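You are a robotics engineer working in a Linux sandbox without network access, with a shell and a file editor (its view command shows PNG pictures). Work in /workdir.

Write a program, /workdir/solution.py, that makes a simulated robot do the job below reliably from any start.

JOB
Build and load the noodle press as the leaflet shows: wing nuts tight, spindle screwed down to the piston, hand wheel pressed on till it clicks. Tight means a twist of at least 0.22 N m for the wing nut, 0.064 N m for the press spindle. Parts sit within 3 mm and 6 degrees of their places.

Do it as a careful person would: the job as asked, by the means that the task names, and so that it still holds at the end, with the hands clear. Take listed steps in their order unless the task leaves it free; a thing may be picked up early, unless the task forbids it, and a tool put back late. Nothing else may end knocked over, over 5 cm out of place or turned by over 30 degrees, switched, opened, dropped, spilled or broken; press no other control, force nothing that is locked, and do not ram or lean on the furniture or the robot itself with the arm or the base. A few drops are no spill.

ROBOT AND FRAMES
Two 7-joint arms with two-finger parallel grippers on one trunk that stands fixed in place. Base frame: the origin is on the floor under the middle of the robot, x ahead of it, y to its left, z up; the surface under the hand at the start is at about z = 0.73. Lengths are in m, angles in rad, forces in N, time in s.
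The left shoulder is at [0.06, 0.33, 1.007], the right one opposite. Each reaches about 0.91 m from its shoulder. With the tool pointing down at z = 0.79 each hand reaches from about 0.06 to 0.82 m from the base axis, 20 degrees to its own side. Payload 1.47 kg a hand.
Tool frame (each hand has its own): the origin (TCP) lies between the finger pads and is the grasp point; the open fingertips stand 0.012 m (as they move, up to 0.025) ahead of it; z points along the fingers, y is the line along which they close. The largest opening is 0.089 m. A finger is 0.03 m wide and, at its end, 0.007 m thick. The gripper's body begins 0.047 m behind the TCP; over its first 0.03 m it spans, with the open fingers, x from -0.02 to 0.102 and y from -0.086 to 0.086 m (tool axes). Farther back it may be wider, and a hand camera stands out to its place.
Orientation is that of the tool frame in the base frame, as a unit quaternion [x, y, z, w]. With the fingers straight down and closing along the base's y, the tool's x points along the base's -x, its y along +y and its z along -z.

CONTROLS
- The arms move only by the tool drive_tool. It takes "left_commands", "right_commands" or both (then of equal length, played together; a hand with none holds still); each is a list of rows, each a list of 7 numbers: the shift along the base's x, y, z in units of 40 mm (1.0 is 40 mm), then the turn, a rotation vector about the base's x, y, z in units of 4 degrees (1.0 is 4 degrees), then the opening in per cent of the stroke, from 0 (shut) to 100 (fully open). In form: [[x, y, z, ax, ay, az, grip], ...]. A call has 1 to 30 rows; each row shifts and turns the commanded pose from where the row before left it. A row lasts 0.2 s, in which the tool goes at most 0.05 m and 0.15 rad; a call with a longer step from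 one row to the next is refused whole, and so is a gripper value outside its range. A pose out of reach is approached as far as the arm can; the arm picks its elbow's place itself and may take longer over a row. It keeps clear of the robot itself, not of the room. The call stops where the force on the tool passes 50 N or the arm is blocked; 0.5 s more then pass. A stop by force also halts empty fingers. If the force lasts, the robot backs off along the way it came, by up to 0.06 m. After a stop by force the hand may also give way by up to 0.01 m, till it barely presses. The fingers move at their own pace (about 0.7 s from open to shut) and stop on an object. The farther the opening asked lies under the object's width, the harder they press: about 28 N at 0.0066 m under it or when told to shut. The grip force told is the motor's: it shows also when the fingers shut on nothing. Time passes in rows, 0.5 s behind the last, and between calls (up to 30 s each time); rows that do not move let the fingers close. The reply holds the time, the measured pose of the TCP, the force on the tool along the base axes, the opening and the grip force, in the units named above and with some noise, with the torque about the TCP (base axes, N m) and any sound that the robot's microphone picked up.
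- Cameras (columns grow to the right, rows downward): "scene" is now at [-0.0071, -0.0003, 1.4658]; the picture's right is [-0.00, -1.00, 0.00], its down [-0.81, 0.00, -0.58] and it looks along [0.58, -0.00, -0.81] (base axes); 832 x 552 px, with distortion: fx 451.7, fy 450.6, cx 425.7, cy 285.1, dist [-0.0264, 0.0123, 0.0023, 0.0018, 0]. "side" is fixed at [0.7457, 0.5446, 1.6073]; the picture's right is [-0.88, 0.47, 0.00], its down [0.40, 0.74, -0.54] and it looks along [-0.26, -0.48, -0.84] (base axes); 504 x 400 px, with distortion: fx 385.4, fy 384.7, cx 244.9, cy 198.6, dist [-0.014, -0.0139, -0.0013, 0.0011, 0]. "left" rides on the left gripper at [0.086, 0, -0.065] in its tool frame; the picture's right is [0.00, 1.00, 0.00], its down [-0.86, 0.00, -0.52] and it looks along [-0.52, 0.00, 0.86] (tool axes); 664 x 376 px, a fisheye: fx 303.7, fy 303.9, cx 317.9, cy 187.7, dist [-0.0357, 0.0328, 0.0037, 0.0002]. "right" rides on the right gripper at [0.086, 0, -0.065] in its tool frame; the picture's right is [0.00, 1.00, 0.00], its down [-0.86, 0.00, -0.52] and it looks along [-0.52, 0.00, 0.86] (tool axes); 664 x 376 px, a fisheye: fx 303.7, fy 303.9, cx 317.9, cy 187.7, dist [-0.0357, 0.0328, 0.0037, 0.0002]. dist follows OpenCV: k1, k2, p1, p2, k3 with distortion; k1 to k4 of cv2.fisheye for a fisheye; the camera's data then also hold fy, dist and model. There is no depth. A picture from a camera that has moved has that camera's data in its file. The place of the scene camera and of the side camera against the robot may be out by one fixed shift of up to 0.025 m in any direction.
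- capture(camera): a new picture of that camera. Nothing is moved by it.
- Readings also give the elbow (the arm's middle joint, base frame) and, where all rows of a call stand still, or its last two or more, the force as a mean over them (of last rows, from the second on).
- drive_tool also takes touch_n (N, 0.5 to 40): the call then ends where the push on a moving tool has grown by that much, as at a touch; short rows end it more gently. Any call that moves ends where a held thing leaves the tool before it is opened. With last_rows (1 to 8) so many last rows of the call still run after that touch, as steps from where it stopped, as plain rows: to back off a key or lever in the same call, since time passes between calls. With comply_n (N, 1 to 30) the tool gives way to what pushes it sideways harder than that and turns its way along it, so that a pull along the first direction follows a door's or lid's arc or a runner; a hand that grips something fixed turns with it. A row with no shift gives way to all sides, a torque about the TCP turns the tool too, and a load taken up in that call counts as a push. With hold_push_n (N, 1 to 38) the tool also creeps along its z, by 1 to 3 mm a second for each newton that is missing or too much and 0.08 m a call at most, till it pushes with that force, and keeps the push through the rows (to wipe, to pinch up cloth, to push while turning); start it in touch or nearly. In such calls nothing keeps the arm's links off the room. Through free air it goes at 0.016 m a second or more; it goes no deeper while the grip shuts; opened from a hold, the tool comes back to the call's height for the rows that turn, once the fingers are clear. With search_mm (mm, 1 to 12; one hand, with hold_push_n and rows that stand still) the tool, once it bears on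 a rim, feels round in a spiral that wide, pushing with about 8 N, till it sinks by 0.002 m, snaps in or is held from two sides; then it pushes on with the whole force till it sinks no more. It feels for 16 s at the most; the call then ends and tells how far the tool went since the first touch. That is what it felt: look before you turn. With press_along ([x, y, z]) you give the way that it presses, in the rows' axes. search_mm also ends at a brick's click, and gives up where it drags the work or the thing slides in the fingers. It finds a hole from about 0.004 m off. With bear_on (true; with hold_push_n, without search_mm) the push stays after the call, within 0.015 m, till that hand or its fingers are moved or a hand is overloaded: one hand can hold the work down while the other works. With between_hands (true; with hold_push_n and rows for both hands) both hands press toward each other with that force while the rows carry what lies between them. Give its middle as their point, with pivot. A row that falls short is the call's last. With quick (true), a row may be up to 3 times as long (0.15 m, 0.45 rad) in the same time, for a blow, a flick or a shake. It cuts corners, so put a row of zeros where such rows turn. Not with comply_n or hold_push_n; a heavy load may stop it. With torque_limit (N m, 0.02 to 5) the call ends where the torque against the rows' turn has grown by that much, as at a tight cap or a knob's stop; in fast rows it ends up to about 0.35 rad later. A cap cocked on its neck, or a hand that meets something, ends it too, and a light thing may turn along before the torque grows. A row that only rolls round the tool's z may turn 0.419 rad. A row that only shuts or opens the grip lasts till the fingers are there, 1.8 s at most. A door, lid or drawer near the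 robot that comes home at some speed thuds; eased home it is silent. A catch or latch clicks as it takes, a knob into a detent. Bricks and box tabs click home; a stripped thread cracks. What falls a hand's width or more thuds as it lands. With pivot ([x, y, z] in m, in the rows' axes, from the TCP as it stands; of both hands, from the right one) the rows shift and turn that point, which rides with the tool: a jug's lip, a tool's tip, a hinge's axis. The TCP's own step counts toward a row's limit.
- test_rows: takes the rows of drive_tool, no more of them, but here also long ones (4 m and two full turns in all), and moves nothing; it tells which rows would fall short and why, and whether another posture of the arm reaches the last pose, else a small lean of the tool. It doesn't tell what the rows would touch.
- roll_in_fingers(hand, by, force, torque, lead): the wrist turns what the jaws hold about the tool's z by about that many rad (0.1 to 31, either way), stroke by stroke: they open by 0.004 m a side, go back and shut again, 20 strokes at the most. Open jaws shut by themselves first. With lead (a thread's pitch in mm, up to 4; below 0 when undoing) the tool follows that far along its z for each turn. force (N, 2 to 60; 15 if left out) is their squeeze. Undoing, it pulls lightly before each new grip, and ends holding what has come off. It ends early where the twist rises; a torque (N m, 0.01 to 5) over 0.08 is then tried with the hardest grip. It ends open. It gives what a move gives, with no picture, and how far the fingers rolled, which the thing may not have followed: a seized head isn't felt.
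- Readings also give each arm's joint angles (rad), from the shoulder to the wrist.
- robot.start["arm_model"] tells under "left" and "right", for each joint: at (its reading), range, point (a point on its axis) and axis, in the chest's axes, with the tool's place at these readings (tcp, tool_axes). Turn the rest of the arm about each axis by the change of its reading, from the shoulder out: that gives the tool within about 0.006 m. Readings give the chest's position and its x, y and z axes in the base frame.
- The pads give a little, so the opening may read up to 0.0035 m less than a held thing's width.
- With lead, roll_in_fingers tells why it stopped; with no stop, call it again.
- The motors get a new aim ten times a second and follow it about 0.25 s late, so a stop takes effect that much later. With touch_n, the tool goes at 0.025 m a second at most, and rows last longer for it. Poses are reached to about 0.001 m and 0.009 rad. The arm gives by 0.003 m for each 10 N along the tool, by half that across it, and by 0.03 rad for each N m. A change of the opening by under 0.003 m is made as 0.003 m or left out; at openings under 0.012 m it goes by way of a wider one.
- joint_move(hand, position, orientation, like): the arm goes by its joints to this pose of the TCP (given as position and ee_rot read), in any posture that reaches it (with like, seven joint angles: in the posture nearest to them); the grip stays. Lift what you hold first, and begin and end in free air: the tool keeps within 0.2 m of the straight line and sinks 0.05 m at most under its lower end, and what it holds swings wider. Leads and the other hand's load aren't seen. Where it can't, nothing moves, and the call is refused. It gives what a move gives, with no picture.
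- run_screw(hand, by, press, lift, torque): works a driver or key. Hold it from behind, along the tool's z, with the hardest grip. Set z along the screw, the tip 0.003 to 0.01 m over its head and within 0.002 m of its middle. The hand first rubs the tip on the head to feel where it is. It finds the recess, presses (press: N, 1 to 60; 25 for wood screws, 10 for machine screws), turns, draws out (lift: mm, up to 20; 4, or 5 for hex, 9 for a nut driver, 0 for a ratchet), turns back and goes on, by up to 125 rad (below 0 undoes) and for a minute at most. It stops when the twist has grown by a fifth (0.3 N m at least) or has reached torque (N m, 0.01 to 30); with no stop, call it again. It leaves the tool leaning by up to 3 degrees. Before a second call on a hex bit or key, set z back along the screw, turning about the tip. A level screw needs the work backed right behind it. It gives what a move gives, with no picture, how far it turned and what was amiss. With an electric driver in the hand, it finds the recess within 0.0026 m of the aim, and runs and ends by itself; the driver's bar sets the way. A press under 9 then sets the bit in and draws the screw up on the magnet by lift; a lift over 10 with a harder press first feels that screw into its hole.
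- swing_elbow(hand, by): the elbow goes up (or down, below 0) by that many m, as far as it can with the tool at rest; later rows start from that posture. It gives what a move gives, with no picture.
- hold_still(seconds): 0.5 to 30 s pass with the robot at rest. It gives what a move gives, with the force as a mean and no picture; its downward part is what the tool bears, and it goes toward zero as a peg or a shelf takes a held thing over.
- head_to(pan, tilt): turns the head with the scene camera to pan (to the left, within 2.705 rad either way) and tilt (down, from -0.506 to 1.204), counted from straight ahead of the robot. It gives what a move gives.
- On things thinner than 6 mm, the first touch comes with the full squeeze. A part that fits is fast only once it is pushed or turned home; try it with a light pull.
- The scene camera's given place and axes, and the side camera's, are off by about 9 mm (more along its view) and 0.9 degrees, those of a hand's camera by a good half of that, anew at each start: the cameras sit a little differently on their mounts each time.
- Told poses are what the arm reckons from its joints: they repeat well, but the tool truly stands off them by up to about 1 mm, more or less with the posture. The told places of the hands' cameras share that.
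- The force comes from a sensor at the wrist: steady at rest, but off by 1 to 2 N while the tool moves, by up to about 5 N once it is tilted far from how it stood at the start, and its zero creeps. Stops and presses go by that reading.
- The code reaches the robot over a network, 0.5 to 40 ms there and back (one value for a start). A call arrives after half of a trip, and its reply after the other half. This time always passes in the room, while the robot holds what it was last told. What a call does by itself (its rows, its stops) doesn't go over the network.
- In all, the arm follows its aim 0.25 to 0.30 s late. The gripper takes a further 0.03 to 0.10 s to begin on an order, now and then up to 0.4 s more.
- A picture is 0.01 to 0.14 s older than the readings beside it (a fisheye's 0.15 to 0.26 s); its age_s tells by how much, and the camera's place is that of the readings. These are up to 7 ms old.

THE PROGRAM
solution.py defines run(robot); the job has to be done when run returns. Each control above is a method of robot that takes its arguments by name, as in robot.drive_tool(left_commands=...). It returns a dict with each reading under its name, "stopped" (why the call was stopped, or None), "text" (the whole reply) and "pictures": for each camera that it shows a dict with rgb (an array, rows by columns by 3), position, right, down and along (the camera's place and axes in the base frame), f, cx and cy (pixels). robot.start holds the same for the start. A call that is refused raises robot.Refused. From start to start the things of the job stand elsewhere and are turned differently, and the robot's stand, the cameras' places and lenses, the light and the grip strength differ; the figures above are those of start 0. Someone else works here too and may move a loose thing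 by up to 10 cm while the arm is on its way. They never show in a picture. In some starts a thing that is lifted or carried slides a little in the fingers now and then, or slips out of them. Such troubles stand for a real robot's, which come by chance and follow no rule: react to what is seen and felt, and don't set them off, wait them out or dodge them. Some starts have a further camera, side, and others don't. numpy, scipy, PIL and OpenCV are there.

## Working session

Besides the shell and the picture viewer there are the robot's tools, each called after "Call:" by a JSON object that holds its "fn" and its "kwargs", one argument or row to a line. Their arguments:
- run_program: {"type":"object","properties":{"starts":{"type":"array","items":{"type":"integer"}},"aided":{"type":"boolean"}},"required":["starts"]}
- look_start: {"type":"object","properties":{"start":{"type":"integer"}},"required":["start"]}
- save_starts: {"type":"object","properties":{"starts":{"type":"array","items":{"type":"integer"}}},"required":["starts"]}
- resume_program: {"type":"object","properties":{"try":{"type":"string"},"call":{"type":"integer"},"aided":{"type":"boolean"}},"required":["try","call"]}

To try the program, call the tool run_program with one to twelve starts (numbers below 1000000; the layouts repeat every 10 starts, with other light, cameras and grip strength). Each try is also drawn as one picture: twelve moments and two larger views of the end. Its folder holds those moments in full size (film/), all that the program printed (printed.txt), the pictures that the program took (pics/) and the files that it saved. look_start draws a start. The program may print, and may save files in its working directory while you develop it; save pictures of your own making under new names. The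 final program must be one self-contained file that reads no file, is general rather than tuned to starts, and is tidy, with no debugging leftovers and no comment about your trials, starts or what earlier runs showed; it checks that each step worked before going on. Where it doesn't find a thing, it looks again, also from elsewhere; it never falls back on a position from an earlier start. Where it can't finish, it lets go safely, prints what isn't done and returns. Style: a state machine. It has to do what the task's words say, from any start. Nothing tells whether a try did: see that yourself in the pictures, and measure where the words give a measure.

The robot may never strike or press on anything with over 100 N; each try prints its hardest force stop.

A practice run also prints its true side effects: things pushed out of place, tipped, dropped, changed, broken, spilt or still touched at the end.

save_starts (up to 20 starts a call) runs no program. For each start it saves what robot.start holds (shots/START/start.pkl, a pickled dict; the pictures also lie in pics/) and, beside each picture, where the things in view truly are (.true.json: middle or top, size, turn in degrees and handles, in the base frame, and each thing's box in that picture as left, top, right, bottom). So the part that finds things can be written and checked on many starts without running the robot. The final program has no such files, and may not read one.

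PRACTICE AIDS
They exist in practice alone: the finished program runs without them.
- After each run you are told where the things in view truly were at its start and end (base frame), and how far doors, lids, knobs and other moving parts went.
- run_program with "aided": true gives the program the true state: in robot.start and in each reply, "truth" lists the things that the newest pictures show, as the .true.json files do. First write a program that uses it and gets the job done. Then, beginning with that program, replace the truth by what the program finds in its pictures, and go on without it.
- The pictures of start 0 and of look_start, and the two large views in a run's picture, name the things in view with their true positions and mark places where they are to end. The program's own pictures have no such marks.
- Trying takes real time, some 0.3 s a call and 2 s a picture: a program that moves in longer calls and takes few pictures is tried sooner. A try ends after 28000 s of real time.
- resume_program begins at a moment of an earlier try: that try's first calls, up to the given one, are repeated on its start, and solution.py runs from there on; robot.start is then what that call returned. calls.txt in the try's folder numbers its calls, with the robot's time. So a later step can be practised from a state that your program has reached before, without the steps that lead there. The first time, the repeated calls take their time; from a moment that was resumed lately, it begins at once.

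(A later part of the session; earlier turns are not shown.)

```bash
cd /workdir && cat src/00_head.py src/10_geometry.py src/20_parts.py
```

```text
"""Builds and loads the noodle press as its leaflet shows."""

import functools
import itertools
from dataclasses import dataclass, field, replace

import cv2
import numpy as np
from scipy.optimize import least_squares
from scipy.spatial import cKDTree
from scipy.spatial.transform import Rotation

# ---------------------------------------------------------------- geometry

UP = np.array([0.0, 0.0, 1.0])
SKIN_STEP = 0.004
EDGE_STEP = 0.003
GRAZE = 0.0003
RANDOM = np.random.default_rng(0)


def frame(position=(0, 0, 0), rotation=None):
    pose = np.eye(4)
    pose[:3, 3] = position
    if rotation is not None:
        pose[:3, :3] = rotation
    return pose


def turn(axes, *degrees):
    return frame(rotation=Rotation.from_euler(axes, np.squeeze(degrees), degrees=True).as_matrix())


def standing(x, y, z, yaw=0.0):
    return frame((x, y, z)) @ turn("z", yaw)


def carry(pose, points):
    return np.asarray(points) @ pose[:3, :3].T + pose[:3, 3]


def shifted(pose, shift):
    return frame(shift) @ pose


def twisted(pose, twist):
    """The pose shifted by twist[:3] and turned about its own origin by twist[3:]."""
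    return frame(pose[:3, 3] + twist[:3], Rotation.from_rotvec(twist[3:]).as_matrix() @ pose[:3, :3])


def yaw_of(pose):
    """Heading of the x axis in degrees, taken from the y axis so that a lean does not disturb it."""
    return np.degrees(np.arctan2(-pose[0, 1], pose[1, 1]))


def tilt_of(pose):
    return np.degrees(np.arccos(np.clip(pose[2, 2], -1, 1)))


def gap(a, b):
    return float(np.linalg.norm(a[:3, 3] - b[:3, 3]))


def wrapped(degrees, period=360.0):
    return (degrees + period / 2) % period - period / 2


def spaced(low, high, step):
    return np.linspace(low, high, max(2, int(np.ceil(abs(high - low) / step)) + 1))


def grid(*axes):
    return np.stack(np.meshgrid(*axes, indexing="ij"), -1).reshape(-1, len(axes))


def noise(*size):
    return RANDOM.standard_normal(size)


def segment(a, b):
    """Points inside the line from a to b, each with the line's direction."""
    a, b = np.asarray(a, float), np.asarray(b, float)
    length = np.linalg.norm(b - a)
    count = max(1, int(length / EDGE_STEP))
    along = (np.arange(count)[:, None] + 0.5) / count
    return np.hstack([a + along * (b - a), np.tile((b - a) / length, (count, 1))])


class Tube:
    """An upright cylinder with an optional bore."""

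    def __init__(self, colour, outer, inner, low, high, x=0.0, y=0.0, drawn=True):
        self.colour, self.outer, self.inner, self.low, self.high = colour, outer, inner, low, high
        self.centre, self.drawn = np.array([x, y, 0.0]), drawn

    def circle(self, radius, z, step):
        count = max(16, int(2 * np.pi * radius / step))
        angle = np.arange(count) * 2 * np.pi / count
        cos, sin = np.cos(angle), np.sin(angle)
        return np.column_stack([self.centre[0] + radius * cos, self.centre[1] + radius * sin, z + 0 * cos,
                                -sin, cos, 0 * cos])

    def edges(self):
        radii = [self.outer, self.inner] if self.inner else [self.outer]
        return np.vstack([self.circle(r, z, EDGE_STEP) for r in radii for z in (self.low, self.high)])

    def patches(self):
        """Small convex pieces that make up the solid, each by its corners."""
        rims = np.stack([self.circle(r, z, np.inf)[:, :3] for r in (self.outer, self.inner) for z in (self.low, self.high)], 1)
        return np.hstack([rims, np.roll(rims, 1, 0)])

    def outline(self, eye):
        away = eye[:2] - self.centre[:2]
        distance = np.linalg.norm(away)
        if distance < 1.5 * self.outer:
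            return []
        angles = np.arctan2(away[1], away[0]) + np.arccos(self.outer / distance) * np.array([-1, 1])
        feet = [self.centre + self.outer * np.array([np.cos(a), np.sin(a), 0]) for a in angles]
        return [segment(foot + self.low * UP, foot + self.high * UP) for foot in feet]

    def skin(self):
        walls = [(r, z) for r in (self.outer, self.inner) if r for z in spaced(self.low, self.high, SKIN_STEP)]
        ends = [(r, z) for r in spaced(self.inner, self.outer, SKIN_STEP) for z in (self.low, self.high)]
        return np.vstack([self.circle(r, z, SKIN_STEP)[:, :3] for r, z in sorted(set(walls + ends))])

    def distance(self, points):
        """How far the points are at least outside the solid; below zero inside it."""
        radius = np.linalg.norm(points[:, :2] - self.centre[:2], axis=1)
        bore = self.inner - radius if self.inner else radius - self.outer
        return np.max([radius - self.outer, bore, self.low - points[:, 2], points[:, 2] - self.high], 0)

    def blocks(self, start, ray):
        start = start - self.centre
        a = (ray[:, :2] ** 2).sum(1) + 1e-12
        b = (start[:, :2] * ray[:, :2]).sum(1)
        c = (start[:, :2] ** 2).sum(1)

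        def within(radius):
            root = np.sqrt(np.maximum(b * b - a * (c - radius * radius), 0))
            return (-b - root) / a, (-b + root) / a

        ends = (np.array([[self.low + GRAZE], [self.high - GRAZE]]) - start[:, 2]) / (ray[:, 2] + 1e-12)
        enter, leave = within(self.outer - GRAZE)
        enter = np.maximum(np.maximum(enter, ends.min(0)), 0)
        leave = np.minimum(np.minimum(leave, ends.max(0)), 1)
        if not self.inner:
            return leave > enter
        bore_in, bore_out = within(self.inner + GRAZE)
        return (leave > enter) & ((enter < bore_in) | (leave > bore_out))


class Prism:
    """A convex outline in the x-z plane, drawn out along y."""

    def __init__(self, colour, corners, y_low, y_high, drawn=True):
        self.colour, self.drawn = colour, drawn
        self.sides = (min(y_low, y_high), max(y_low, y_high))
        self.corners = np.array(corners, float)
        self.spans = list(zip(self.corners, np.roll(self.corners, -1, 0)))
        planes = [[0, -1, 0, self.sides[0]], [0, 1, 0, -self.sides[1]]]
        for a, b in self.spans:
            normal = np.array([b[1] - a[1], a[0] - b[0]]) / np.linalg.norm(b - a)
            normal *= np.sign(normal @ (a - self.corners.mean(0)))
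            planes.append([normal[0], 0, normal[1], -normal @ a])
        self.planes = np.array(planes)
        self.vertices = np.array([(x, y, z) for x, z in corners for y in self.sides])

    def edges(self):
        lines = [segment((a[0], y, a[1]), (b[0], y, b[1])) for a, b in self.spans for y in self.sides]
        return np.vstack(lines + [segment((x, self.sides[0], z), (x, self.sides[1], z)) for x, z in self.corners])

    def patches(self):
        return self.edges()[None, :, :3]

    def outline(self, eye):
        return []

    def skin(self):
        low, high = self.corners.min(0), self.corners.max(0)
        ends = grid(spaced(low[0], high[0], SKIN_STEP), self.sides, spaced(low[1], high[1], SKIN_STEP))
        rim = np.vstack([a + spaced(0, 1, SKIN_STEP / np.linalg.norm(b - a))[1:, None] * (b - a) for a, b in self.spans])
        walls = [np.insert(rim, 1, y, axis=1) for y in spaced(*self.sides, SKIN_STEP)[1:-1]]
        return np.vstack([ends[self.distance(ends) < 1e-6], *walls])

    def distance(self, points):
        return (self.planes[:, :3] @ points.T + self.planes[:, 3:]).max(0)

    def blocks(self, start, ray):
        speed = ray @ self.planes[:, :3].T + 1e-12
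        cross = -(start @ self.planes[:, :3].T + self.planes[:, 3] + GRAZE) / speed
        return np.where(speed > 0, cross, 1).min(1) > np.where(speed < 0, cross, 0).max(1)


def box(colour, xs, ys, zs, drawn=True):
    return Prism(colour, [(xs[0], zs[0]), (xs[1], zs[0]), (xs[1], zs[1]), (xs[0], zs[1])], *ys, drawn)


class Shape:
    """A rigid union of solids, with the edges that a camera can see on it and points all over its surface."""

    def __init__(self, *solids):
        self.solids = solids
        skins = [solid.skin() for solid in solids]
        skins = [skin[~self.buried(skin, solid, -1e-4)] for solid, skin in zip(solids, skins)]
        self.skin = np.vstack(skins)
        self.colours = np.concatenate([[solid.colour] * len(skin) for solid, skin in zip(solids, skins)])
        self.low, self.high = self.skin.min(0), self.skin.max(0)
        self.middle = (self.low + self.high) / 2
        self.radius = np.linalg.norm(self.skin - self.middle, axis=1).max()
        self.round = all(isinstance(solid, Tube) for solid in solids)

    def fixed_edges(self):
        return np.vstack([self.exposed(solid, solid.edges()) for solid in self.solids if solid.drawn])

    def halo(self):
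        """Points in the air close around the shape."""
        points = grid(*[spaced(low - 0.007, high + 0.007, 0.003) for low, high in zip(self.low, self.high)])
        return points[self.holds(points, 0.007) & ~self.holds(points, 0.003)]

    def buried(self, points, own, margin):
        return np.any([np.zeros(len(points), bool)] + [s.distance(points) < margin for s in self.solids if s is not own], 0)

    def exposed(self, solid, edges):
        return edges[~self.buried(edges[:, :3], solid, 1e-4)]

    def edges(self, eye):
        outlines = [self.exposed(s, line) for s in self.solids if s.drawn for line in s.outline(eye)]
        return np.vstack([self.fixed_edges, *outlines])

    def holds(self, points, margin=0.0):
        return self.buried(points, None, margin)

    def hides(self, pose, points, eye):
        """Which of the points this shape, standing at the pose, hides from the eye."""
        rays = eye - points
        to_middle = carry(pose, self.middle) - points
        along = np.clip((to_middle * rays).sum(1) / (rays * rays).sum(1), 0, 1)
        near = np.linalg.norm(to_middle - along[:, None] * rays, axis=1) < self.radius
        if near.any():
            start, ray = carry(np.linalg.inv(pose), points[near]), rays[near] @ pose[:3, :3]
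            near[near] = np.any([solid.blocks(start, ray) for solid in self.solids], 0)
        return near


# ---------------------------------------------------------------- the parts and the hand

TABLE = 0.730
PLATE = 0.014
RING_TOP = PLATE + 0.004
ROD_X, ROD_Y, ROD_TOP = 0.095, 0.013, 0.176
DIE_X, DIE_Y = 0.0885, -0.0315
EYE = 0.012
RIB = 0.024
SIDES = (-1, 1)


def die(colour):
    return Shape(Tube(colour, 0.026, 0.0213, 0.012, 0.024), Tube(colour, 0.0205, 0.017, 0, 0.0119),
                 Tube(colour, 0.017, 0, 0, 0.004, drawn=False))


def cross_piece(outer, inner, height):
    """The yoke or the bridge: a middle ring with a bar and an eye on either side."""
    bars = [box("steel", (side * (outer - 0.004), side * 0.086), (-0.0105, 0.0105), (0, EYE)) for side in SIDES]
    eyes = [Tube("steel", 0.0147, 0.005, 0, EYE, x=side * ROD_X) for side in SIDES]
    return Shape(Tube("steel", outer, inner, 0, height), *bars, *eyes)


def wing(side):
    corners = [(0.008, 0.001), (0.020, 0.009), (0.021, 0.0215), (0.012, 0.0215), (0.008, 0.010)]
    return Prism("brass", [(side * x, z) for x, z in corners], -0.002, 0.002)


SHAPES = {
    "base": Shape(Tube("green", 0.0425, 0.0395, PLATE, RING_TOP - 0.001, y=ROD_Y),
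                  box("green", (-0.125, 0.125), (-0.065, 0.065), (0, PLATE - 0.002)),
                  box("green", (-0.123, 0.123), (-0.063, 0.063), (0.001, PLATE), drawn=False),
                  *[Tube("green", 0.0252, 0.022, PLATE, RING_TOP, side * DIE_X, DIE_Y) for side in SIDES],
                  *[Tube("chrome", 0.004, 0, PLATE, ROD_TOP, side * ROD_X, ROD_Y) for side in SIDES]),
    "rod": Shape(Tube("chrome", 0.004, 0, PLATE, ROD_TOP)),
    "stand": Shape(Tube("beech", 0.018, 0.0067, 0.012, 0.041, x=0.045),
                   box("beech", (-0.085, 0.085), (-0.035, 0.035), (0, 0.012)),
                   box("beech", (-0.046, -0.034), (-0.028, 0.028), (0.012, RIB))),
    "bowl": Shape(Tube("blue", 0.045, 0.042, 0.026, 0.029), Tube("white", 0.043, 0.040, 0.016, 0.0259, drawn=False),
                  Tube("white", 0.040, 0.037, 0.003, 0.016, drawn=False), Tube("white", 0.037, 0, 0, 0.003, drawn=False)),
    "sieve": Shape(Tube("bamboo", 0.0295, 0.0265, 0, 0.038), Tube("bamboo", 0.0264, 0, 0.001, 0.003, drawn=False)),
    "short pillar": Shape(Tube("walnut", 0.0123, 0.005, 0, 0.050)),
    "long pillar": Shape(Tube("walnut", 0.0123, 0.005, 0, 0.070)),
    "yoke": cross_piece(0.0293, 0.0217, EYE),
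    "bridge": cross_piece(0.016, 0.0065, 0.020),
    "brass die": die("brass"),
    "copper die": die("copper"),
    "black die": die("black"),
    "seal": Shape(Tube("red", 0.020, 0.017, 0, 0.004)),
    "barrel": Shape(Tube("brass", 0.020, 0.0173, 0, 0.050)),
    "dough": Shape(Tube("white", 0.016, 0, 0.003, 0.045), Tube("white", 0.013, 0, 0, 0.048)),
    "piston": Shape(Tube("walnut", 0.0165, 0, 0, 0.024)),
    "wing nut": Shape(Tube("brass", 0.009, 0.0043, 0, 0.010), wing(-1), wing(1)),
    "spindle": Shape(Tube("chrome", 0.014, 0, 0.0521, 0.064), Tube("chrome", 0.005, 0, 0, 0.016),
                     Tube("chrome", 0.006, 0, 0.016, 0.052), Tube("chrome", 0.0048, 0, 0.0641, 0.075)),
    "wheel": Shape(Tube("red", 0.029, 0.022, 0, 0.013), Tube("red", 0.0116, 0.0053, 0, 0.014),
                   Tube("red", 0.0219, 0.0117, 0.001, 0.008, drawn=False)),
    "leaflet": Shape(Prism("white", [(0, 0), (0.165, 0), (0.165, 0.286)], -0.212, 0.212)),
}

# Brightness, red over green and green over blue of each material, as logarithms against the table's: middle and spread.
TINTS = {
    "table": ((-0.2, 0.01, 0.02), (0.5, 0.05, 0.09)),
    "side table": ((-0.3, -0.40, -0.10), (0.5, 0.10, 0.10)),
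    "brass": ((-0.70, 0.15, 0.65), (0.6, 0.12, 0.28)),
    "copper": ((-0.90, 0.52, 0.23), (0.6, 0.18, 0.20)),
    "black": ((-1.20, -0.10, -0.26), (0.6, 0.08, 0.12)),
    "steel": ((-0.25, -0.10, -0.24), (0.6, 0.05, 0.08)),
    "chrome": ((-0.35, -0.08, -0.17), (0.6, 0.05, 0.09)),
    "white": ((0.00, -0.07, -0.17), (0.4, 0.04, 0.06)),
    "blue": ((-0.30, -0.11, -0.33), (0.5, 0.06, 0.12)),
    "walnut": ((-0.65, 0.24, 0.13), (0.5, 0.08, 0.12)),
    "red": ((-0.85, 0.75, -0.08), (0.5, 0.30, 0.18)),
    "bamboo": ((-0.70, 0.08, 0.16), (0.4, 0.05, 0.10)),
    "beech": ((-0.30, 0.14, 0.10), (0.4, 0.07, 0.10)),
    "green": ((-0.90, -0.32, -0.14), (0.5, 0.08, 0.10)),
}


def likeness(tint, colour):
    middle, spread = TINTS[colour]
    return np.exp((tint - np.float32(middle)) ** 2 @ (-0.5 / np.float32(spread) ** 2))


@dataclass(eq=False)
class Thing:
    kind: str
    pose: np.ndarray
    score: float = 0.0
    missing: bool = False

    @property
    def shape(self):
        return SHAPES[self.kind]

    @property
    def middle(self):
        return carry(self.pose, self.shape.middle)

    @property
    def skin(self):
        return carry(self.pose, self.shape.skin)

    def holds(self, points, margin=0.0):
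        return self.shape.holds(carry(np.linalg.inv(self.pose), points), margin)


FULL_OPENING = 0.089
FINGERS = [4, 5, 8, 9]
PAD_SETBACK = 0.0015


def fingertip(opening):
    """How far the fingertips stand ahead of the TCP: the fingers swing on links."""
    return np.sqrt(0.055 ** 2 - (opening / 2 - 0.009) ** 2) - 0.0296


@functools.cache
def hand_shape(opening_mm):
    half, tip = opening_mm / 2000, fingertip(opening_mm / 1000)
    knuckle = np.interp(half, (0, 0.0155, 0.029, 0.0445), (0.055, 0.068, 0.077, 0.087))
    solids = [Prism("dark", [(-0.022, -0.047), (0.022, -0.047), (0.038, -0.14), (0.038, -0.17), (-0.038, -0.17),
                             (-0.038, -0.14)], -0.053, 0.053),
              box("dark", (-0.058, -0.028), (-0.018, 0.018), (-0.135, -0.087)),
              Prism("dark", [(0.076, -0.076), (0.098, -0.063), (0.113, -0.088), (0.091, -0.101)], -0.014, 0.014),
              Prism("dark", [(0.036, -0.116), (0.082, -0.089), (0.088, -0.098), (0.038, -0.129)], -0.006, 0.006)]
    for side in SIDES:
        solids += [box("dark", (-0.015, 0.015), (side * half, side * (half + 0.007)), (tip - 0.008, tip)),
                   box("dark", (-0.016, 0.016), (side * half, side * (half + 0.013)), (tip - 0.045, tip - 0.008)),
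                   box("dark", (-0.015, 0.015), (side * half, side * (half + 0.026)), (tip - 0.066, tip - 0.042)),
                   box("dark", (-0.009, 0.009), (side * (half + 0.02), side * knuckle), (tip - 0.092, tip - 0.056))]
    return Shape(*solids)


@functools.cache
def finger_shape(opening_mm):
    return Shape(*hand_shape(opening_mm).solids[4:])
```

```bash
cd /workdir && cat src/30_view.py src/40_mount.py
```

```text
# ---------------------------------------------------------------- pictures

SHADES = np.float32([[1 / 3, 1 / 3, 1 / 3], [1, -1, 0], [0, 1, -1]])


def sampled(image, pixels):
    flat = pixels.reshape(-1, 2).astype(np.float32)
    padded = np.resize(flat, (-(-len(flat) // 1024), 1024, 2))
    values = cv2.remap(image, padded, None, cv2.INTER_LINEAR, borderMode=cv2.BORDER_REPLICATE)
    return values.reshape(-1, *image.shape[2:])[:len(flat)].reshape(*pixels.shape[:-1], *image.shape[2:]).astype(np.float32)


def as_bytes(*shares):
    return (255 * np.dstack(shares) + 0.5).astype(np.uint8)


def camera_axes(picture):
    return Rotation.from_matrix(np.column_stack([picture["right"], picture["down"], picture["along"]])).as_matrix()


class View:
    """One picture of a hand camera, with the hand's pose and opening when it was taken."""

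    def __init__(self, picture, tool, opening, mount):
        self.pose = frame(tool[:3, 3], camera_axes(picture)) @ mount
        self.tool, self.opening = tool, opening
        self.focal = np.array([picture["f"], picture["fy"]])
        self.centre = np.array([picture["cx"], picture["cy"]])
        self.lens = np.r_[np.asarray(picture["dist"])[::-1], 1.0]
        self.rgb = np.asarray(picture["rgb"])
        smooth = cv2.GaussianBlur(self.rgb.astype(np.float32), (0, 0), 0.8)
        dx, dy = (cv2.Sobel(smooth, cv2.CV_32F, *order, scale=1 / 8) for order in ((1, 0), (0, 1)))
        tensor = np.dstack([(dx * dx).sum(2), (dx * dy).sum(2), (dy * dy).sum(2), (0.025 * (smooth.mean(2) + 40)) ** 2])
        self.tensor = (tensor * np.minimum(8, 32000 / (tensor[..., 0] + tensor[..., 2] + 1))[..., None]).round().astype(np.int16)
        self.smooth = smooth.round().astype(np.uint8)
        self.open_sky = self.unmasked()

    @property
    def eye(self):
        return self.pose[:3, 3]

    def table(self):
        """The colour of the bare table in this picture."""
        pixels = self.project(grid(spaced(0.25, 0.78, 0.008), spaced(-0.4, 0.45, 0.008), [TABLE]))
        colours = sampled(self.smooth, pixels[self.covers(pixels)])
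        wooden = (colours[:, 0] > 1.1 * colours[:, 2]) & (colours[:, 0] > colours[:, 1]) & (colours[:, 1] > 60)
        return np.median(colours[wooden], 0) if wooden.sum() > 50 else np.array([165.0, 148.0, 115.0])

    def tint(self, colours):
        """For each colour: its brightness, red over green and green over blue, as logarithms against the table's."""
        return np.log((colours + np.float32(8)) / np.float32(self.table + 8)) @ SHADES.T

    def outline(self, things, wanted=lambda solid: True):
        """1 where the wanted solids of the things lie in the picture."""
        mask = np.zeros(self.rgb.shape[:2], np.uint8)
        for thing in things:
            for solid in filter(wanted, thing.shape.solids):
                pixels = self.project(carry(thing.pose, solid.patches))
                for spot in pixels.round().astype(np.int32):
                    cv2.fillConvexPoly(mask, cv2.convexHull(spot), 1)
        return cv2.dilate(mask, np.ones((5, 5)))

    def hide(self, thing):
        self.open_sky = self.open_sky * (1 - self.outline([thing]))

    def project(self, points):
        eye, axes, lens, focal, centre = (values.astype(points.dtype) for values in
                                          (self.eye, self.pose[:3, :3], self.lens, self.focal, self.centre))
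        local = (points - eye) @ axes
        across = np.hypot(local[..., 0], local[..., 1]) + 1e-12
        angle = np.minimum(np.arctan2(across, local[..., 2]), 1.5)
        return local[..., :2] * (angle * np.polyval(lens, angle * angle) / across)[..., None] * focal + centre

    def rays(self, pixels):
        """Unit directions in the camera's own axes."""
        flat = (pixels - self.centre) / self.focal
        bent = np.linalg.norm(flat, axis=1) + 1e-12
        angle = bent
        for _ in range(8):
            angle = bent / np.polyval(self.lens, angle * angle)
        return np.column_stack([flat * (np.sin(angle) / bent)[:, None], np.cos(angle)])

    def unmasked(self):
        """1 where the picture shows the room, 0 on the fingers and outside the lens's circle."""
        mask = np.zeros(self.rgb.shape[:2], np.uint8)
        cv2.circle(mask, tuple(int(c) for c in self.centre), int(1.03 * self.focal[0]), 1, -1)
        mask[:2] = mask[-2:] = mask[:, :2] = mask[:, -2:] = 0
        for solid in finger_shape(round(1000 * self.opening)).solids:
            outline = cv2.convexHull(self.project(carry(self.tool, solid.edges()[:, :3])).astype(np.int32))
            cv2.fillConvexPoly(mask, outline, 0)
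        return cv2.erode(mask, np.ones((5, 5)))

    def covers(self, pixels):
        return sampled(self.open_sky, pixels) > 0.5

    def nearness(self, points, distance):
        """A weight for each point: 1 up to the distance from the camera, falling quickly beyond."""
        away = points - np.float32(self.eye)
        return np.minimum(distance ** 2 / np.einsum("...i,...i", away, away), 1) ** 2


class Edges:
    """The visible edges of a shape in one view, each with the picture's edges that lie across it."""

    def __init__(self, view, shape, pose, others, reach, held=False):
        local = shape.edges(carry(np.linalg.inv(pose), view.eye))
        points, tangents = carry(pose, local[:, :3]), local[:, 3:] @ pose[:3, :3].T
        pixels = view.project(points)
        along = view.project(points + 1e-4 * tangents) - pixels
        scale = np.linalg.norm(view.focal) / np.sqrt(2) / np.linalg.norm(points - view.eye, axis=1)
        length = np.linalg.norm(along, axis=1)
        seen = (length > 0.25e-4 * scale) & (view.covers(pixels) | held)
        blockers = [(shape, pose), *others] + [(finger_shape(round(1000 * view.opening)), view.tool)] * held
        for blocker, where in blockers:
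            seen[seen] = ~blocker.hides(where, points[seen], view.eye - 0.03 * (view.eye - pose[:3, 3]))
        self.view, self.points, self.pixels, self.scale = view, points[seen], pixels[seen], scale[seen]
        self.normals = along[seen, ::-1] * (1, -1) / length[seen, None]
        moved = np.stack([view.project(self.points + 1e-4 * axis) - self.pixels for axis in np.eye(3)], 1)
        self.slopes = (moved * self.normals[:, None]).sum(2) / 1e-4
        self.offsets, self.weights = self.crossings(int(reach * scale.max()) + 4) if seen.any() else [np.zeros((0, 6))] * 2

    def crossings(self, span):
        """Offsets (pixels) and weights of the six clearest picture edges along each normal."""
        steps = np.arange(-span, span + 1)
        xx, xy, yy, noise = np.moveaxis(
            sampled(self.view.tensor, self.pixels[:, None] + steps[:, None] * self.normals[:, None]), 2, 0)
        nx, ny = self.normals[:, :1], self.normals[:, 1:]
        energy = np.maximum(xx * nx * nx + 2 * xy * nx * ny + yy * ny * ny, 0)
        clarity = np.maximum(2 * energy - xx - yy, 0) / (xx + yy + 3 * noise)
        before, here, after = (np.sqrt(energy[:, k:len(steps) - 2 + k]) for k in range(3))
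        weights = clarity[:, 1:-1] * ((here > before) & (here >= after))
        offsets = steps[1:-1] + np.clip(0.5 * (after - before) / np.maximum(2 * here - before - after, 1e-6), -0.5, 0.5)
        best = np.argsort(-weights, axis=1)[:, :6]
        return np.take_along_axis(offsets, best, 1), np.take_along_axis(weights, best, 1)

    def jacobian(self, origin):
        """How each edge moves across itself, in pixels, as the shape shifts and turns about the origin."""
        return np.hstack([self.slopes, np.cross(self.points - origin, self.slopes)])


def agreement(offsets, weights, moves, blur):
    return weights * np.exp(-0.5 * ((offsets - moves[..., None]) / blur) ** 2)


def aligned(jacobian, offsets, weights, start, stiffness, blurs):
    """The parameters that lay the model's edges on the picture's, by soft matching with a shrinking blur."""
    step = start
    for blur in blurs:
        match = agreement(offsets, weights, jacobian @ step, blur)
        total = match.sum(1)
        target, trust = (match * offsets).sum(1) / (total + 1e-9), total / (total + 0.15)
        step = np.linalg.solve(jacobian.T @ (jacobian * trust[:, None]) + np.diag(stiffness), jacobian.T @ (trust * target))
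    return step


ON_TABLE = np.eye(6)[[0, 1, 5]]
SLIDING = np.eye(6)[:2]
SHIFTING = np.eye(6)[:3]
UPRIGHT = np.eye(6)[[0, 1, 2, 5]]
FREE = np.eye(6)


def fit(shape, pose, views, freedoms, reach, others=(), held=False):
    """The pose, within reach of the given one, whose edges match the views best, and the share that match."""
    score, turning = 0.0, np.abs(freedoms[:, 3:]).sum(1) > 0
    for scan in (reach, 0.0015, 0.0):
        edges = [Edges(view, shape, pose, others, scan, held) for view in views]
        offsets, weights = np.vstack([e.offsets for e in edges]), np.vstack([e.weights for e in edges])
        if len(offsets) < 12:
            return pose, 0.0
        jacobian = np.vstack([e.jacobian(pose[:3, 3]) for e in edges]) @ freedoms.T
        step = np.zeros(len(freedoms))
        if scan > 0.0015:
            pitch = max(0.0007, scan / 8)
            trials = grid(*[spaced(-scan, scan, pitch)] * 2)
            few = slice(None, None, 1 + len(offsets) // 400)
            blur = max(1.0, 0.6 * pitch * np.concatenate([e.scale for e in edges]).mean())
            trials = np.pad(trials, ((0, 0), (0, len(freedoms) - 2)))
            spread = np.where(turning, scan / shape.radius, scan) / 2
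            for narrowing in (1.0, 0.5, 0.25, 0.0) if len(freedoms) > 2 else (0.0,):
                scores = agreement(offsets[few], weights[few], trials @ jacobian[few].T, blur).max(2).mean(1)
                leaders = trials[np.argsort(-scores)[:10]]
                trials = np.vstack([leaders, np.repeat(leaders, 25, 0) + narrowing * spread * noise(250, len(freedoms))])
            step = leaders[0]
        stiffness = np.where(turning, 1 / 0.1 ** 2, 1 / 0.003 ** 2)
        step = aligned(jacobian, offsets, weights, step, stiffness, [2.0] * 4 + [1.4] * 4 + [1.0] * 5 if scan else [0.9] * 5)
        pose = twisted(pose, step @ freedoms)
        score = float(agreement(offsets, weights, jacobian @ step, 1.0).max(1).mean())
    return pose, score


# ---------------------------------------------------------------- how a camera sits on its mount

def matched_rays(views):
    """For each spot that two views both show: the two views' numbers and their rays toward it."""
    sift = cv2.SIFT_create(contrastThreshold=0.02, enable_precise_upscale=True)
    found = [sift.detectAndCompute(cv2.cvtColor(v.rgb, cv2.COLOR_RGB2GRAY), v.open_sky) for v in views]
    rays = [view.rays(cv2.KeyPoint_convert(spots)) for view, (spots, _) in zip(views, found)]
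    pairs = [(i, j, rays[i][best.queryIdx], rays[j][best.trainIdx])
             for i, j in itertools.combinations(range(len(views)), 2)
             for best, second in cv2.BFMatcher().knnMatch(found[i][1], found[j][1], k=2)
             if best.distance < 0.75 * second.distance]
    return [np.array(column) for column in zip(*pairs)]


def mount_error(views):
    """The correction to the camera's pose that makes the rays of its views meet."""
    first, second, first_rays, second_rays = matched_rays(views)
    told = np.array([view.pose for view in views])

    def misses(twist):
        poses = told @ twisted(np.eye(4), twist)
        a = np.einsum("nij,nj->ni", poses[first, :3, :3], first_rays)
        b = np.einsum("nij,nj->ni", poses[second, :3, :3], second_rays)
        between = poses[second, :3, 3] - poses[first, :3, 3]
        spread = np.sqrt((np.cross(a, between) ** 2 + np.cross(b, between) ** 2).sum(1))
        return views[0].focal[0] * (np.cross(a, b) * between).sum(1) / spread

    twist = np.zeros(6)
    for gate, scale in ((25, 3), (5, 1), (2.5, 0.5)):
        kept = np.abs(misses(twist)) < gate
        twist = least_squares(lambda x: misses(x)[kept], twist, loss="cauchy", f_scale=scale, x_scale=1e-3).x
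    return twisted(np.eye(4), twist)


def landmarks(views):
    """The points of the room on which two views agree."""
    first, second, first_rays, second_rays = matched_rays(views)
    poses = np.array([view.pose for view in views])
    a = np.einsum("nij,nj->ni", poses[first, :3, :3], first_rays)
    b = np.einsum("nij,nj->ni", poses[second, :3, :3], second_rays)
    between, normal = poses[second, :3, 3] - poses[first, :3, 3], np.cross(a, b)
    sine = np.linalg.norm(normal, axis=1) + 1e-9
    depth = (np.cross(between, b) * normal).sum(1) / sine ** 2
    good = (np.abs((between * normal).sum(1)) < 0.002 * sine) & (depth > 0) & (sine > 0.17)
    return (poses[first, :3, 3] + depth[:, None] * a)[good]


def find_leaflet(views):
    """The leaflet is the sloping plane that holds the most landmarks."""
    points = landmarks(views)
    points = points[(points[:, 2] > TABLE + 0.025) & (np.abs(points[:, 1]) < 0.42)]
    samples = points[RANDOM.integers(len(points), size=(300, 3))]
    normals = np.cross(samples[:, 1] - samples[:, 0], samples[:, 2] - samples[:, 0])
    normals /= np.linalg.norm(normals, axis=1, keepdims=True) + 1e-12
    near = np.abs(points @ normals.T - (samples[:, 0] * normals).sum(1)) < 0.002
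    points = points[near[:, (near.sum(0) * (np.abs(normals[:, 2]) > 0.2)).argmax()]]
    points = points[cKDTree(points).query(points, 12)[0][:, -1] < 0.025]
    middle = points.mean(0)
    normal = np.linalg.svd(points - middle, full_matrices=False)[2][2]
    normal *= np.sign(normal[0])
    pose = standing(middle[0], middle[1], TABLE, np.degrees(np.arctan2(normal[1], normal[0])))
    across = (points - middle) @ pose[:3, 1]
    foot = (middle[2] - TABLE) * normal[2] / np.linalg.norm(normal[:2])
    return Thing("leaflet", pose @ frame((foot, (across.min() + across.max()) / 2, 0)))
```

```bash
cd /workdir && cat src/50_find.py src/60_arm.py
```

```text
# ---------------------------------------------------------------- finding things

CHART_STEP = 0.0015
WORK_AREA = ((0.24, 0.96), (-0.54, 0.54))


class Chart:
    """Where the views agree on edges in level planes over an area, and the circles that these edges form."""

    def __init__(self, views, area):
        self.views, self.area = views, area
        self.xs, self.ys = (np.arange(*span, CHART_STEP) for span in area)
        self.planes = {}

    def plane(self, height):
        """Each edge as a complex number: its clearness, at twice the angle of its normal."""
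        level = round(height / 0.002)
        if level not in self.planes:
            self.planes[level] = np.vstack([self.strip(self.xs[first:first + 120], level * 0.002)
                                            for first in range(0, len(self.xs), 120)])
        return self.planes[level]

    def strip(self, xs, height):
        points = grid(xs, self.ys, [height]).reshape(len(xs), len(self.ys), 3).astype(np.float32)
        total, weights = 0, 0.05
        for view in self.views:
            pixels = view.project(points)
            flat = sampled(view.smooth, pixels)
            dx, dy = (cv2.Sobel(flat, cv2.CV_32F, *order, scale=1 / 8) for order in ((0, 1), (1, 0)))
            xx, xy, yy = (np.einsum("ijk,ijk->ij", a, b) for a, b in ((dx, dx), (dx, dy), (dy, dy)))
            noise = (0.025 * (flat.sum(2) / 3 + 40)) ** 2
            weight = view.covers(pixels) * view.nearness(points, 0.25)
            total, weights = total + weight * (xx - yy + 2j * xy) / (xx + yy + 3 * noise), weights + weight
        return total / weights

    def circles(self, tube, floor, count):
        """The likeliest places of the tube's top face."""
        plane = self.plane(floor + tube.high)
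        span = int(tube.outer / CHART_STEP) + 3
        offsets = (np.arange(-span, span + 1)[:, None] + 1j * np.arange(-span, span + 1)) * CHART_STEP
        band = sum(np.exp(-0.5 * ((abs(offsets) - r) / (0.5 * CHART_STEP)) ** 2) for r in (tube.outer, tube.inner) if r)
        kernel = band / band.sum() * np.exp(2j * np.angle(offsets))
        response = sum(cv2.filter2D(part(plane), -1, part(kernel)) for part in (np.real, np.imag))
        peaks = np.argwhere(response == cv2.dilate(response, np.ones((9, 9))))
        peaks = peaks[np.argsort(-response[tuple(peaks.T)])[:count]]
        return [np.array([self.xs[i], self.ys[j], floor]) for i, j in peaks]

    def headings(self, shape, place):
        """The shape with its first solid at the place, turned so that its top edges fit best."""
        poses = [standing(*place, yaw) @ frame(-shape.solids[0].centre) for yaw in np.arange(0, 360, 1.0)]
        edges = shape.fixed_edges[(shape.fixed_edges[:, 5] == 0) & (abs(shape.fixed_edges[:, 2] - EYE) < 0.003)]
        plane = self.plane(place[2] + EYE)

        def likeness(pose):
            i, j = np.round((carry(pose, edges[:, :3])[:, :2] - (self.xs[0], self.ys[0])) / CHART_STEP).astype(int).T
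            tangents = edges[:, 3:] @ pose[:2, :3].T @ (1, 1j)
            return -np.real(plane[i.clip(0, len(self.xs) - 1), j.clip(0, len(self.ys) - 1)] * tangents.conj() ** 2).sum()

        return max(poses, key=likeness)


def best_views(views, thing, count=6):
    points = thing.skin[::17]
    seeing = [view for view in views if view.covers(view.project(points)).mean() > 0.15]
    return sorted(seeing, key=lambda view: np.linalg.norm(view.eye - thing.middle))[:count]


def colour_match(thing, views, others=()):
    """How well the thing's main colour is shown where it is thought to be, from 0 to 1."""
    shape, colour = thing.shape, thing.shape.solids[0].colour
    points = thing.skin[shape.colours == colour]
    points = points[::1 + len(points) // 400]
    shown = []
    for view in views:
        pixels = view.project(points)
        seen = view.covers(pixels)
        for blocker in (thing, *others):
            seen[seen] = ~blocker.shape.hides(blocker.pose, points[seen], view.eye)
        shown.extend(view.tint(sampled(view.smooth, pixels)[seen]))
    return float(likeness(np.median(shown, 0), colour)) if len(shown) > 5 else 0.0


class Tinge:
    """Where the views show one colour that the known things do not account for."""

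    def __init__(self, views, colour, known):
        def alike(solid):
            return likeness(np.array(TINTS[solid.colour][0]), colour) > 0.1

        self.views = views
        self.maps = [as_bytes(likeness(view.tint(view.smooth), colour) * open_sky, open_sky)
                     for view in views for open_sky in [view.open_sky * (1 - view.outline(known, alike))]]

    def at(self, points):
        points, total = np.float32(points), np.tile(np.float32((0, 0.03)), (len(points), 1))
        for view, shown in zip(self.views, self.maps):
            total += view.nearness(points, 0.3)[:, None] * sampled(shown, view.project(points)) / 255
        return (total[:, 0] / total[:, 1]) ** 2

    def spots(self, area, count):
        """The middles of the clearest small patches of the colour."""
        axes = [np.arange(*span, 0.004) for span in area] + [TABLE + np.array([0.01, 0.025, 0.04])]
        points = grid(*axes).reshape(*map(len, axes), 3)
        tinge = self.at(points.reshape(-1, 3)).reshape(points.shape[:3])
        contrast = cv2.GaussianBlur(tinge, (0, 0), 1.5) - 1.5 * cv2.GaussianBlur(tinge, (0, 0), 8)
        best = contrast.max(2)
        peaks = np.argwhere(best == cv2.dilate(best, np.ones((11, 11))))
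        return [points[i, j, 0] for i, j in peaks[np.argsort(-best[tuple(peaks.T)])[:count]]]

    def pose_near(self, shape, spot, upright):
        """The pose near the spot in which the shape is filled with the colour and the air around it is not."""
        span, step = shape.radius + 0.03, 0.002
        axes = [np.arange(c - span, c + span, step) for c in spot[:2]] + [np.arange(TABLE - step, TABLE + 0.08, step)]
        volume = self.at(grid(*axes)).reshape(*map(len, axes))
        inside, around = (RANDOM.permutation(points)[:80] - shape.middle for points in (shape.skin, shape.halo))
        probes, signs = np.vstack([0.85 * inside, around]), np.r_[np.ones(len(inside)), -0.6 * np.ones(len(around))]
        free = np.array([0, 0, 1.0]) if upright else np.ones(3)
        turns = Rotation.from_rotvec(3 * free * noise(4000, 3))
        places = spot + shape.radius / 3 * noise(4000, 3)
        for spread in (0.005, 0.003, 0.002, 0.001, 0.0):
            points = np.float32(probes) @ np.float32(turns.inv().as_matrix())
            resting = TABLE - points[:, :len(inside), 2].min(1) / 0.85
            places[:, 2] = TABLE + shape.middle[2] if upright else np.maximum(places[:, 2], resting)
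            points += (places - [axis[0] for axis in axes])[:, None]
            cells = [(points[..., k] / step + 0.5).astype(np.int16).clip(0, len(axes[k]) - 1) for k in range(3)]
            scores = volume[tuple(cells)] @ signs
            leaders = np.argsort(-scores)[:60]
            kin = np.repeat(leaders, 25)
            turns = Rotation.from_rotvec(spread / shape.radius * 1.5 * free * noise(len(kin), 3)) * turns[kin]
            places = places[kin] + spread * noise(len(kin), 3)
        return frame(places[0], turns[0].as_matrix()) @ frame(-shape.middle)


def fitted(thing, views, known, reach, freedoms=None):
    """The thing at the pose near its own that the views bear out best, with a score for edges and colour together."""
    if freedoms is None:
        freedoms = FREE if tilt_of(thing.pose) > 5 or thing.kind == "spindle" else SLIDING if thing.shape.round else ON_TABLE
    others = [other for other in known if other is not thing and other.kind != "leaflet"]
    views = best_views(views, thing)
    if not views:
        return replace(thing, score=0.0)
    pose, score = fit(thing.shape, thing.pose, views, freedoms, reach, [(other.shape, other.pose) for other in others])
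    moved = replace(thing, pose=pose)
    moved.score = score * min(1.0, 2 * colour_match(moved, views, others)) ** 0.5
    return moved


def plausible(thing, known):
    """Whether the thing would rest steadily, without sharing its room with the table or with a known thing."""
    skin = thing.skin
    near = [other for other in known if np.linalg.norm(other.middle - thing.middle) < other.shape.radius + thing.shape.radius]
    borne = np.any([skin[:, 2] < TABLE + 0.0035] + [other.holds(skin, 0.0035) for other in near], 0)
    if not borne.any() or skin[:, 2].min() < TABLE - 0.004:
        return False
    steady = cv2.pointPolygonTest(cv2.convexHull(np.float32(skin[borne, :2])), skin[:, :2].mean(0), True) > -0.005
    return steady and not any(o.holds(skin, -0.0015).mean() > 0.04 or o.holds(skin, 0.001).mean() > 0.4 for o in near)


def by_rims(kind, chart, known):
    """Upright candidates, from the circles of their top faces."""
    shape = SHAPES[kind]
    floors = [TABLE, TABLE + RIB] if kind == "seal" else [TABLE]
    places = [place for floor in floors for place in chart.circles(shape.solids[0], floor, 14 if kind == "base" else 9)]
    poses = [frame(place) if shape.round else chart.headings(shape, place) for place in places]
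    return [fitted(Thing(kind, pose), chart.views, known, 0.003) for pose in poses]


def tipped(thing, views, known):
    """The best of the poses that are found by tipping a lying thing about either of its ends."""
    for height, angle in 2 * list(itertools.product((0.8, 0.3), (-0.7, -0.4, -0.15, 0.15, 0.4, 0.7))):
        level = np.cross(UP, thing.pose[:3, 2]) + 0.05 * noise(3)
        hinge = frame(carry(thing.pose, height * thing.shape.high[2] * UP))
        pose = twisted(hinge, np.r_[0, 0, 0, angle * level / np.linalg.norm(level)]) @ np.linalg.inv(hinge) @ thing.pose
        other = fitted(replace(thing, pose=pose), views, known, 0.005, FREE)
        thing = max(thing, other, key=lambda thing: thing.score + 0.1 * plausible(thing, known))
    return thing


def by_colour(kind, views, area, known, upright):
    """Candidates from patches of the thing's colour, upright or lying any way."""
    shape = SHAPES[kind]
    tinge = Tinge(views, shape.solids[0].colour, known)
    found = [fitted(Thing(kind, tinge.pose_near(shape, spot, upright)), views, known, 0.005, None if upright else FREE)
             for spot in tinge.spots(area, 6)]
    return found if upright else [tipped(thing, views, known) for thing in sorted(found, key=lambda thing: -thing.score)[:3]]


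def find(kind, count, chart, known):
    """Up to so many things of the kind in the chart's area, besides the known ones."""
    ways = [lambda: by_rims(kind, chart, known),
            lambda: by_colour(kind, chart.views, chart.area, known, True),
            lambda: by_colour(kind, chart.views, chart.area, known, False)]
    found = []
    for way in ways[{"wing nut": 1, "dough": 1, "spindle": 2}.get(kind, 0):]:
        for thing in sorted(way() if len(found) < count else [], key=lambda thing: -thing.score):
            if len(found) < count and thing.score > sure(kind) and plausible(thing, known + found):
                found.append(thing)
    return found


def sure(kind):
    """The score from which a thing counts as seen."""
    return 0.25 if kind in ("dough", "spindle", "wing nut") else 0.36


def find_clutter(views, known):
    """Points on the edges of things that are not part of the job: no view shows them empty, most show an edge."""
    maps = []
    for view in views:
        tint = view.tint(view.smooth)
        bare = np.maximum(likeness(tint, "table"), likeness(tint, "side table")) > 0.15
        empty = np.maximum(cv2.erode(bare.astype(np.uint8), np.ones((5, 5))), view.outline(known))
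        edged = view.tensor[..., 0] + view.tensor[..., 2] > 4 * view.tensor[..., 3]
        maps.append(np.dstack([empty, edged, np.ones_like(empty)]) * view.open_sky[..., None])
    found = []
    for height in TABLE + np.arange(0.008, 0.14, 0.004):
        points = np.float32(grid(spaced(0.28, 0.92, 0.004), spaced(-0.62, 0.62, 0.004), [height]))
        votes = np.zeros((len(points), 2), np.float32)
        for view, shown in zip(views, maps):
            if len(points):
                shown = sampled(shown, view.project(points))
                points, votes = points[shown[:, 0] < 0.5], (votes + shown[:, 1:])[shown[:, 0] < 0.5]
        found.append(points[(votes[:, 1] > 3.5) & (votes[:, 0] > 0.85 * votes[:, 1])])
    return np.vstack(found)


# ---------------------------------------------------------------- the arms

ARM_SPAN = 0.640
WRIST_RANGE = np.radians(155)


class Trouble(Exception):
    """Something did not go as planned; the job takes stock and tries again."""


def pointing(position, heading, lean=0.0, roll=0.0):
    """A tool pose: the camera toward the heading, the gripper leaning toward the camera and rolled sideways."""
    return frame(position) @ turn("ZYX", heading, lean, 180 + roll)


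def line(start, goal, step, turn_step=0.12):
    """The poses along the shortest way from the start to the goal, the start left out."""
    twist = np.r_[goal[:3, 3] - start[:3, 3], Rotation.from_matrix(goal[:3, :3] @ start[:3, :3].T).as_rotvec()]
    count = int(max(np.linalg.norm(twist[:3]) / step, np.linalg.norm(twist[3:]) / turn_step)) + 1
    return [twisted(start, twist * (k + 1) / count) for k in range(count)]


class Arm:
    def __init__(self, robot, name, side):
        self.robot, self.name, self.side = robot, name, side
        self.shoulder = np.array([0.06, 0.33 * side, 1.007])
        self.opening = FULL_OPENING
        self.read(robot.start)
        self.aim = self.pose
        picture = robot.start["pictures"][name]
        self.mount = frame((picture["position"] - self.pose[:3, 3]) @ camera_axes(picture))

    def read(self, reply):
        self.reply = reply
        self.pose = frame(reply[f"{self.name}_position"], Rotation.from_quat(reply[f"{self.name}_ee_rot"]).as_matrix())
        self.width = reply[f"{self.name}_width"]
        self.squeeze = reply[f"{self.name}_finger_force"]
        self.force = np.array(reply.get(f"{self.name}_mean force", reply[f"{self.name}_contact_force"]))
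        self.torque = np.array(reply[f"{self.name}_torque"])
        self.joints = reply[f"{self.name}_joint angles"]

    def wrist(self, tools):
        """Where the wrist's middle stands for these tool poses: it sits off the tool's axis, toward the shoulder."""
        along = tools[..., :3, 2]
        flange = tools[..., :3, 3] - 0.247 * along
        inward = self.shoulder - flange
        inward = inward - (inward * along).sum(-1, keepdims=True) * along
        return flange + 0.076 * inward / np.linalg.norm(inward, axis=-1, keepdims=True)

    def stretch(self, tools):
        return np.linalg.norm(self.wrist(tools) - self.shoulder, axis=-1)

    def bearing(self, tools):
        away = tools[..., :3, 3] - 0.247 * tools[..., :3, 2] - self.shoulder
        return np.arctan2(away[..., 1], away[..., 0])

    def posture(self, tools):
        """Tool poses as position, swing away from straight down and roll of the wrist."""
        along = tools[..., :3, 2]
        axis = np.cross(-UP, along)
        sine = np.linalg.norm(axis, axis=-1, keepdims=True) + 1e-12
        swing = axis / sine * np.arctan2(sine, -along[..., 2:])
        level = Rotation.from_rotvec(-swing).apply(np.array(tools[..., :3, 0]))
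        roll = wrapped(np.arctan2(level[..., 1], level[..., 0]) - self.bearing(tools), 2 * np.pi)
        return np.concatenate([tools[..., :3, 3], swing, roll[..., None]], -1)

    def tool_in(self, posture):
        swung = frame(posture[:3], Rotation.from_rotvec(posture[3:6]).as_matrix())
        return swung @ pointing((0, 0, 0), np.degrees(posture[6] + self.bearing(swung @ turn("x", 180))))

    def drawn_in(self, tool):
        """The pose, brought toward the shoulder as far as it takes to be in reach."""
        away = (self.wrist(tool) - self.shoulder) * (1, 1, 0)
        return shifted(tool, -1.1 * max(self.stretch(tool) - ARM_SPAN, 0) * away / np.linalg.norm(away))

    def sweep(self, start, goal):
        """The poses from the start to the goal on a way that never winds the wrist past its end."""
        first, last = self.posture(start), self.posture(goal)
        if gap(start, self.aim) < 0.3 and np.trace(start[:3, :3].T @ self.aim[:3, :3]) > 2.99:
            first[6] = self.side * self.joints[6] + wrapped(first[6] - self.side * self.joints[6], 2 * np.pi)
        change = last - first
        turning = np.linalg.norm(change[3:6]) + abs(change[6] + self.bearing(goal) - self.bearing(start))
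        count = int(max(np.linalg.norm(change[:3]) / 0.035, turning / 0.125)) + 1
        return [self.drawn_in(self.tool_in(first + change * k / count)) for k in range(1, count)] + [goal]

    def rows(self, poses):
        steps = zip([self.aim, *poses], poses)
        grip = float(np.clip(100 * self.opening / FULL_OPENING, 0, 100))
        return [[*((b[:3, 3] - a[:3, 3]) / 0.04).tolist(),
                 *(Rotation.from_matrix(b[:3, :3] @ a[:3, :3].T).as_rotvec(degrees=True) / 4).tolist(), grip] for a, b in steps]

    def drive(self, poses, **options):
        """Goes through the poses, a row for each; tells why the arm stopped on the way, if it did."""
        for first in range(0, len(poses), 30):
            batch = poses[first:first + 30]
            self.read(self.robot.drive_tool(**{f"{self.name}_commands": self.rows(batch)}, **options))
            self.aim = batch[-1]
            if self.reply["stopped"] or gap(self.aim, self.pose) > 0.012:
                self.aim = self.pose
                return self.reply["stopped"] or "the arm fell short"
        return None

    def follow(self, poses):
        """Goes through the poses in free air and comes to rest."""
        dense = [pose for a, b in zip([self.aim, *poses], poses) for pose in line(a, b, 0.045, 0.14)]
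        stopped = self.drive(dense + poses[-1:] * 3)
        if stopped:
            raise Trouble(stopped)
        self.aim = line(self.aim, self.pose, np.inf, np.inf)[0] if gap(self.aim, self.pose) > 0.003 else self.eased()

    def eased(self):
        """The aim, moved part of the way to the reading: the joints' coarse steps average out, a lasting offset does not."""
        turn_off = Rotation.from_matrix(self.pose[:3, :3] @ self.aim[:3, :3].T).as_rotvec()
        return twisted(self.aim, 0.35 * np.r_[self.pose[:3, 3] - self.aim[:3, 3], turn_off])

    def move(self, goal, step=0.015):
        self.follow(line(self.aim, goal, step, 0.08))

    def feel(self, goal, step, push=3.5):
        """Goes toward the goal until the tool touches something; tells whether it did."""
        stopped = self.drive(line(self.aim, goal, step, 0.03) + [goal], touch_n=push)
        if stopped and "force on the tool" not in stopped:
            raise Trouble(stopped)
        return bool(stopped)

    def with_roll(self, tool, degrees):
        """The pose, turned about the tool's axis till the wrist's roll is that many degrees."""
        return tool @ turn("z", np.degrees(self.posture(tool)[6]) - degrees)

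    def roll(self, degrees, pace, **options):
        """Turns the tool about its own axis, by the pace each row; tells why it stopped early, if it did."""
        angles = spaced(0, degrees, pace)[1:]
        stopped = self.drive([self.aim @ turn("z", angle) for angle in (*angles, degrees, degrees, degrees)], **options)
        self.aim = shifted(self.aim, (self.pose - self.aim)[2, 3] * UP * ("hold_push_n" in options))
        return stopped

    def raise_elbow(self):
        """Brings the elbow back over the line from the shoulder to the hand; it drifts sideways as the arm works."""
        like = np.array(self.joints)
        like[[0, 2, 4, 6]] = -self.side * self.bearing(self.aim), 0, 0, self.side * self.posture(self.aim)[6]
        self.read(self.robot.joint_move(hand=self.name, position=self.aim[:3, 3].tolist(), like=like.tolist(),
                                        orientation=Rotation.from_matrix(self.aim[:3, :3]).as_quat().tolist()))

    def heard(self, sound):
        return sound in self.reply["text"]

    def set_opening(self, opening):
        self.opening = min(opening, FULL_OPENING)
        self.drive([self.aim] * 3)

    def look(self):
        picture = self.robot.capture(camera=self.name)["pictures"][self.name]
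        return View(picture, self.pose, self.width, self.mount)
```

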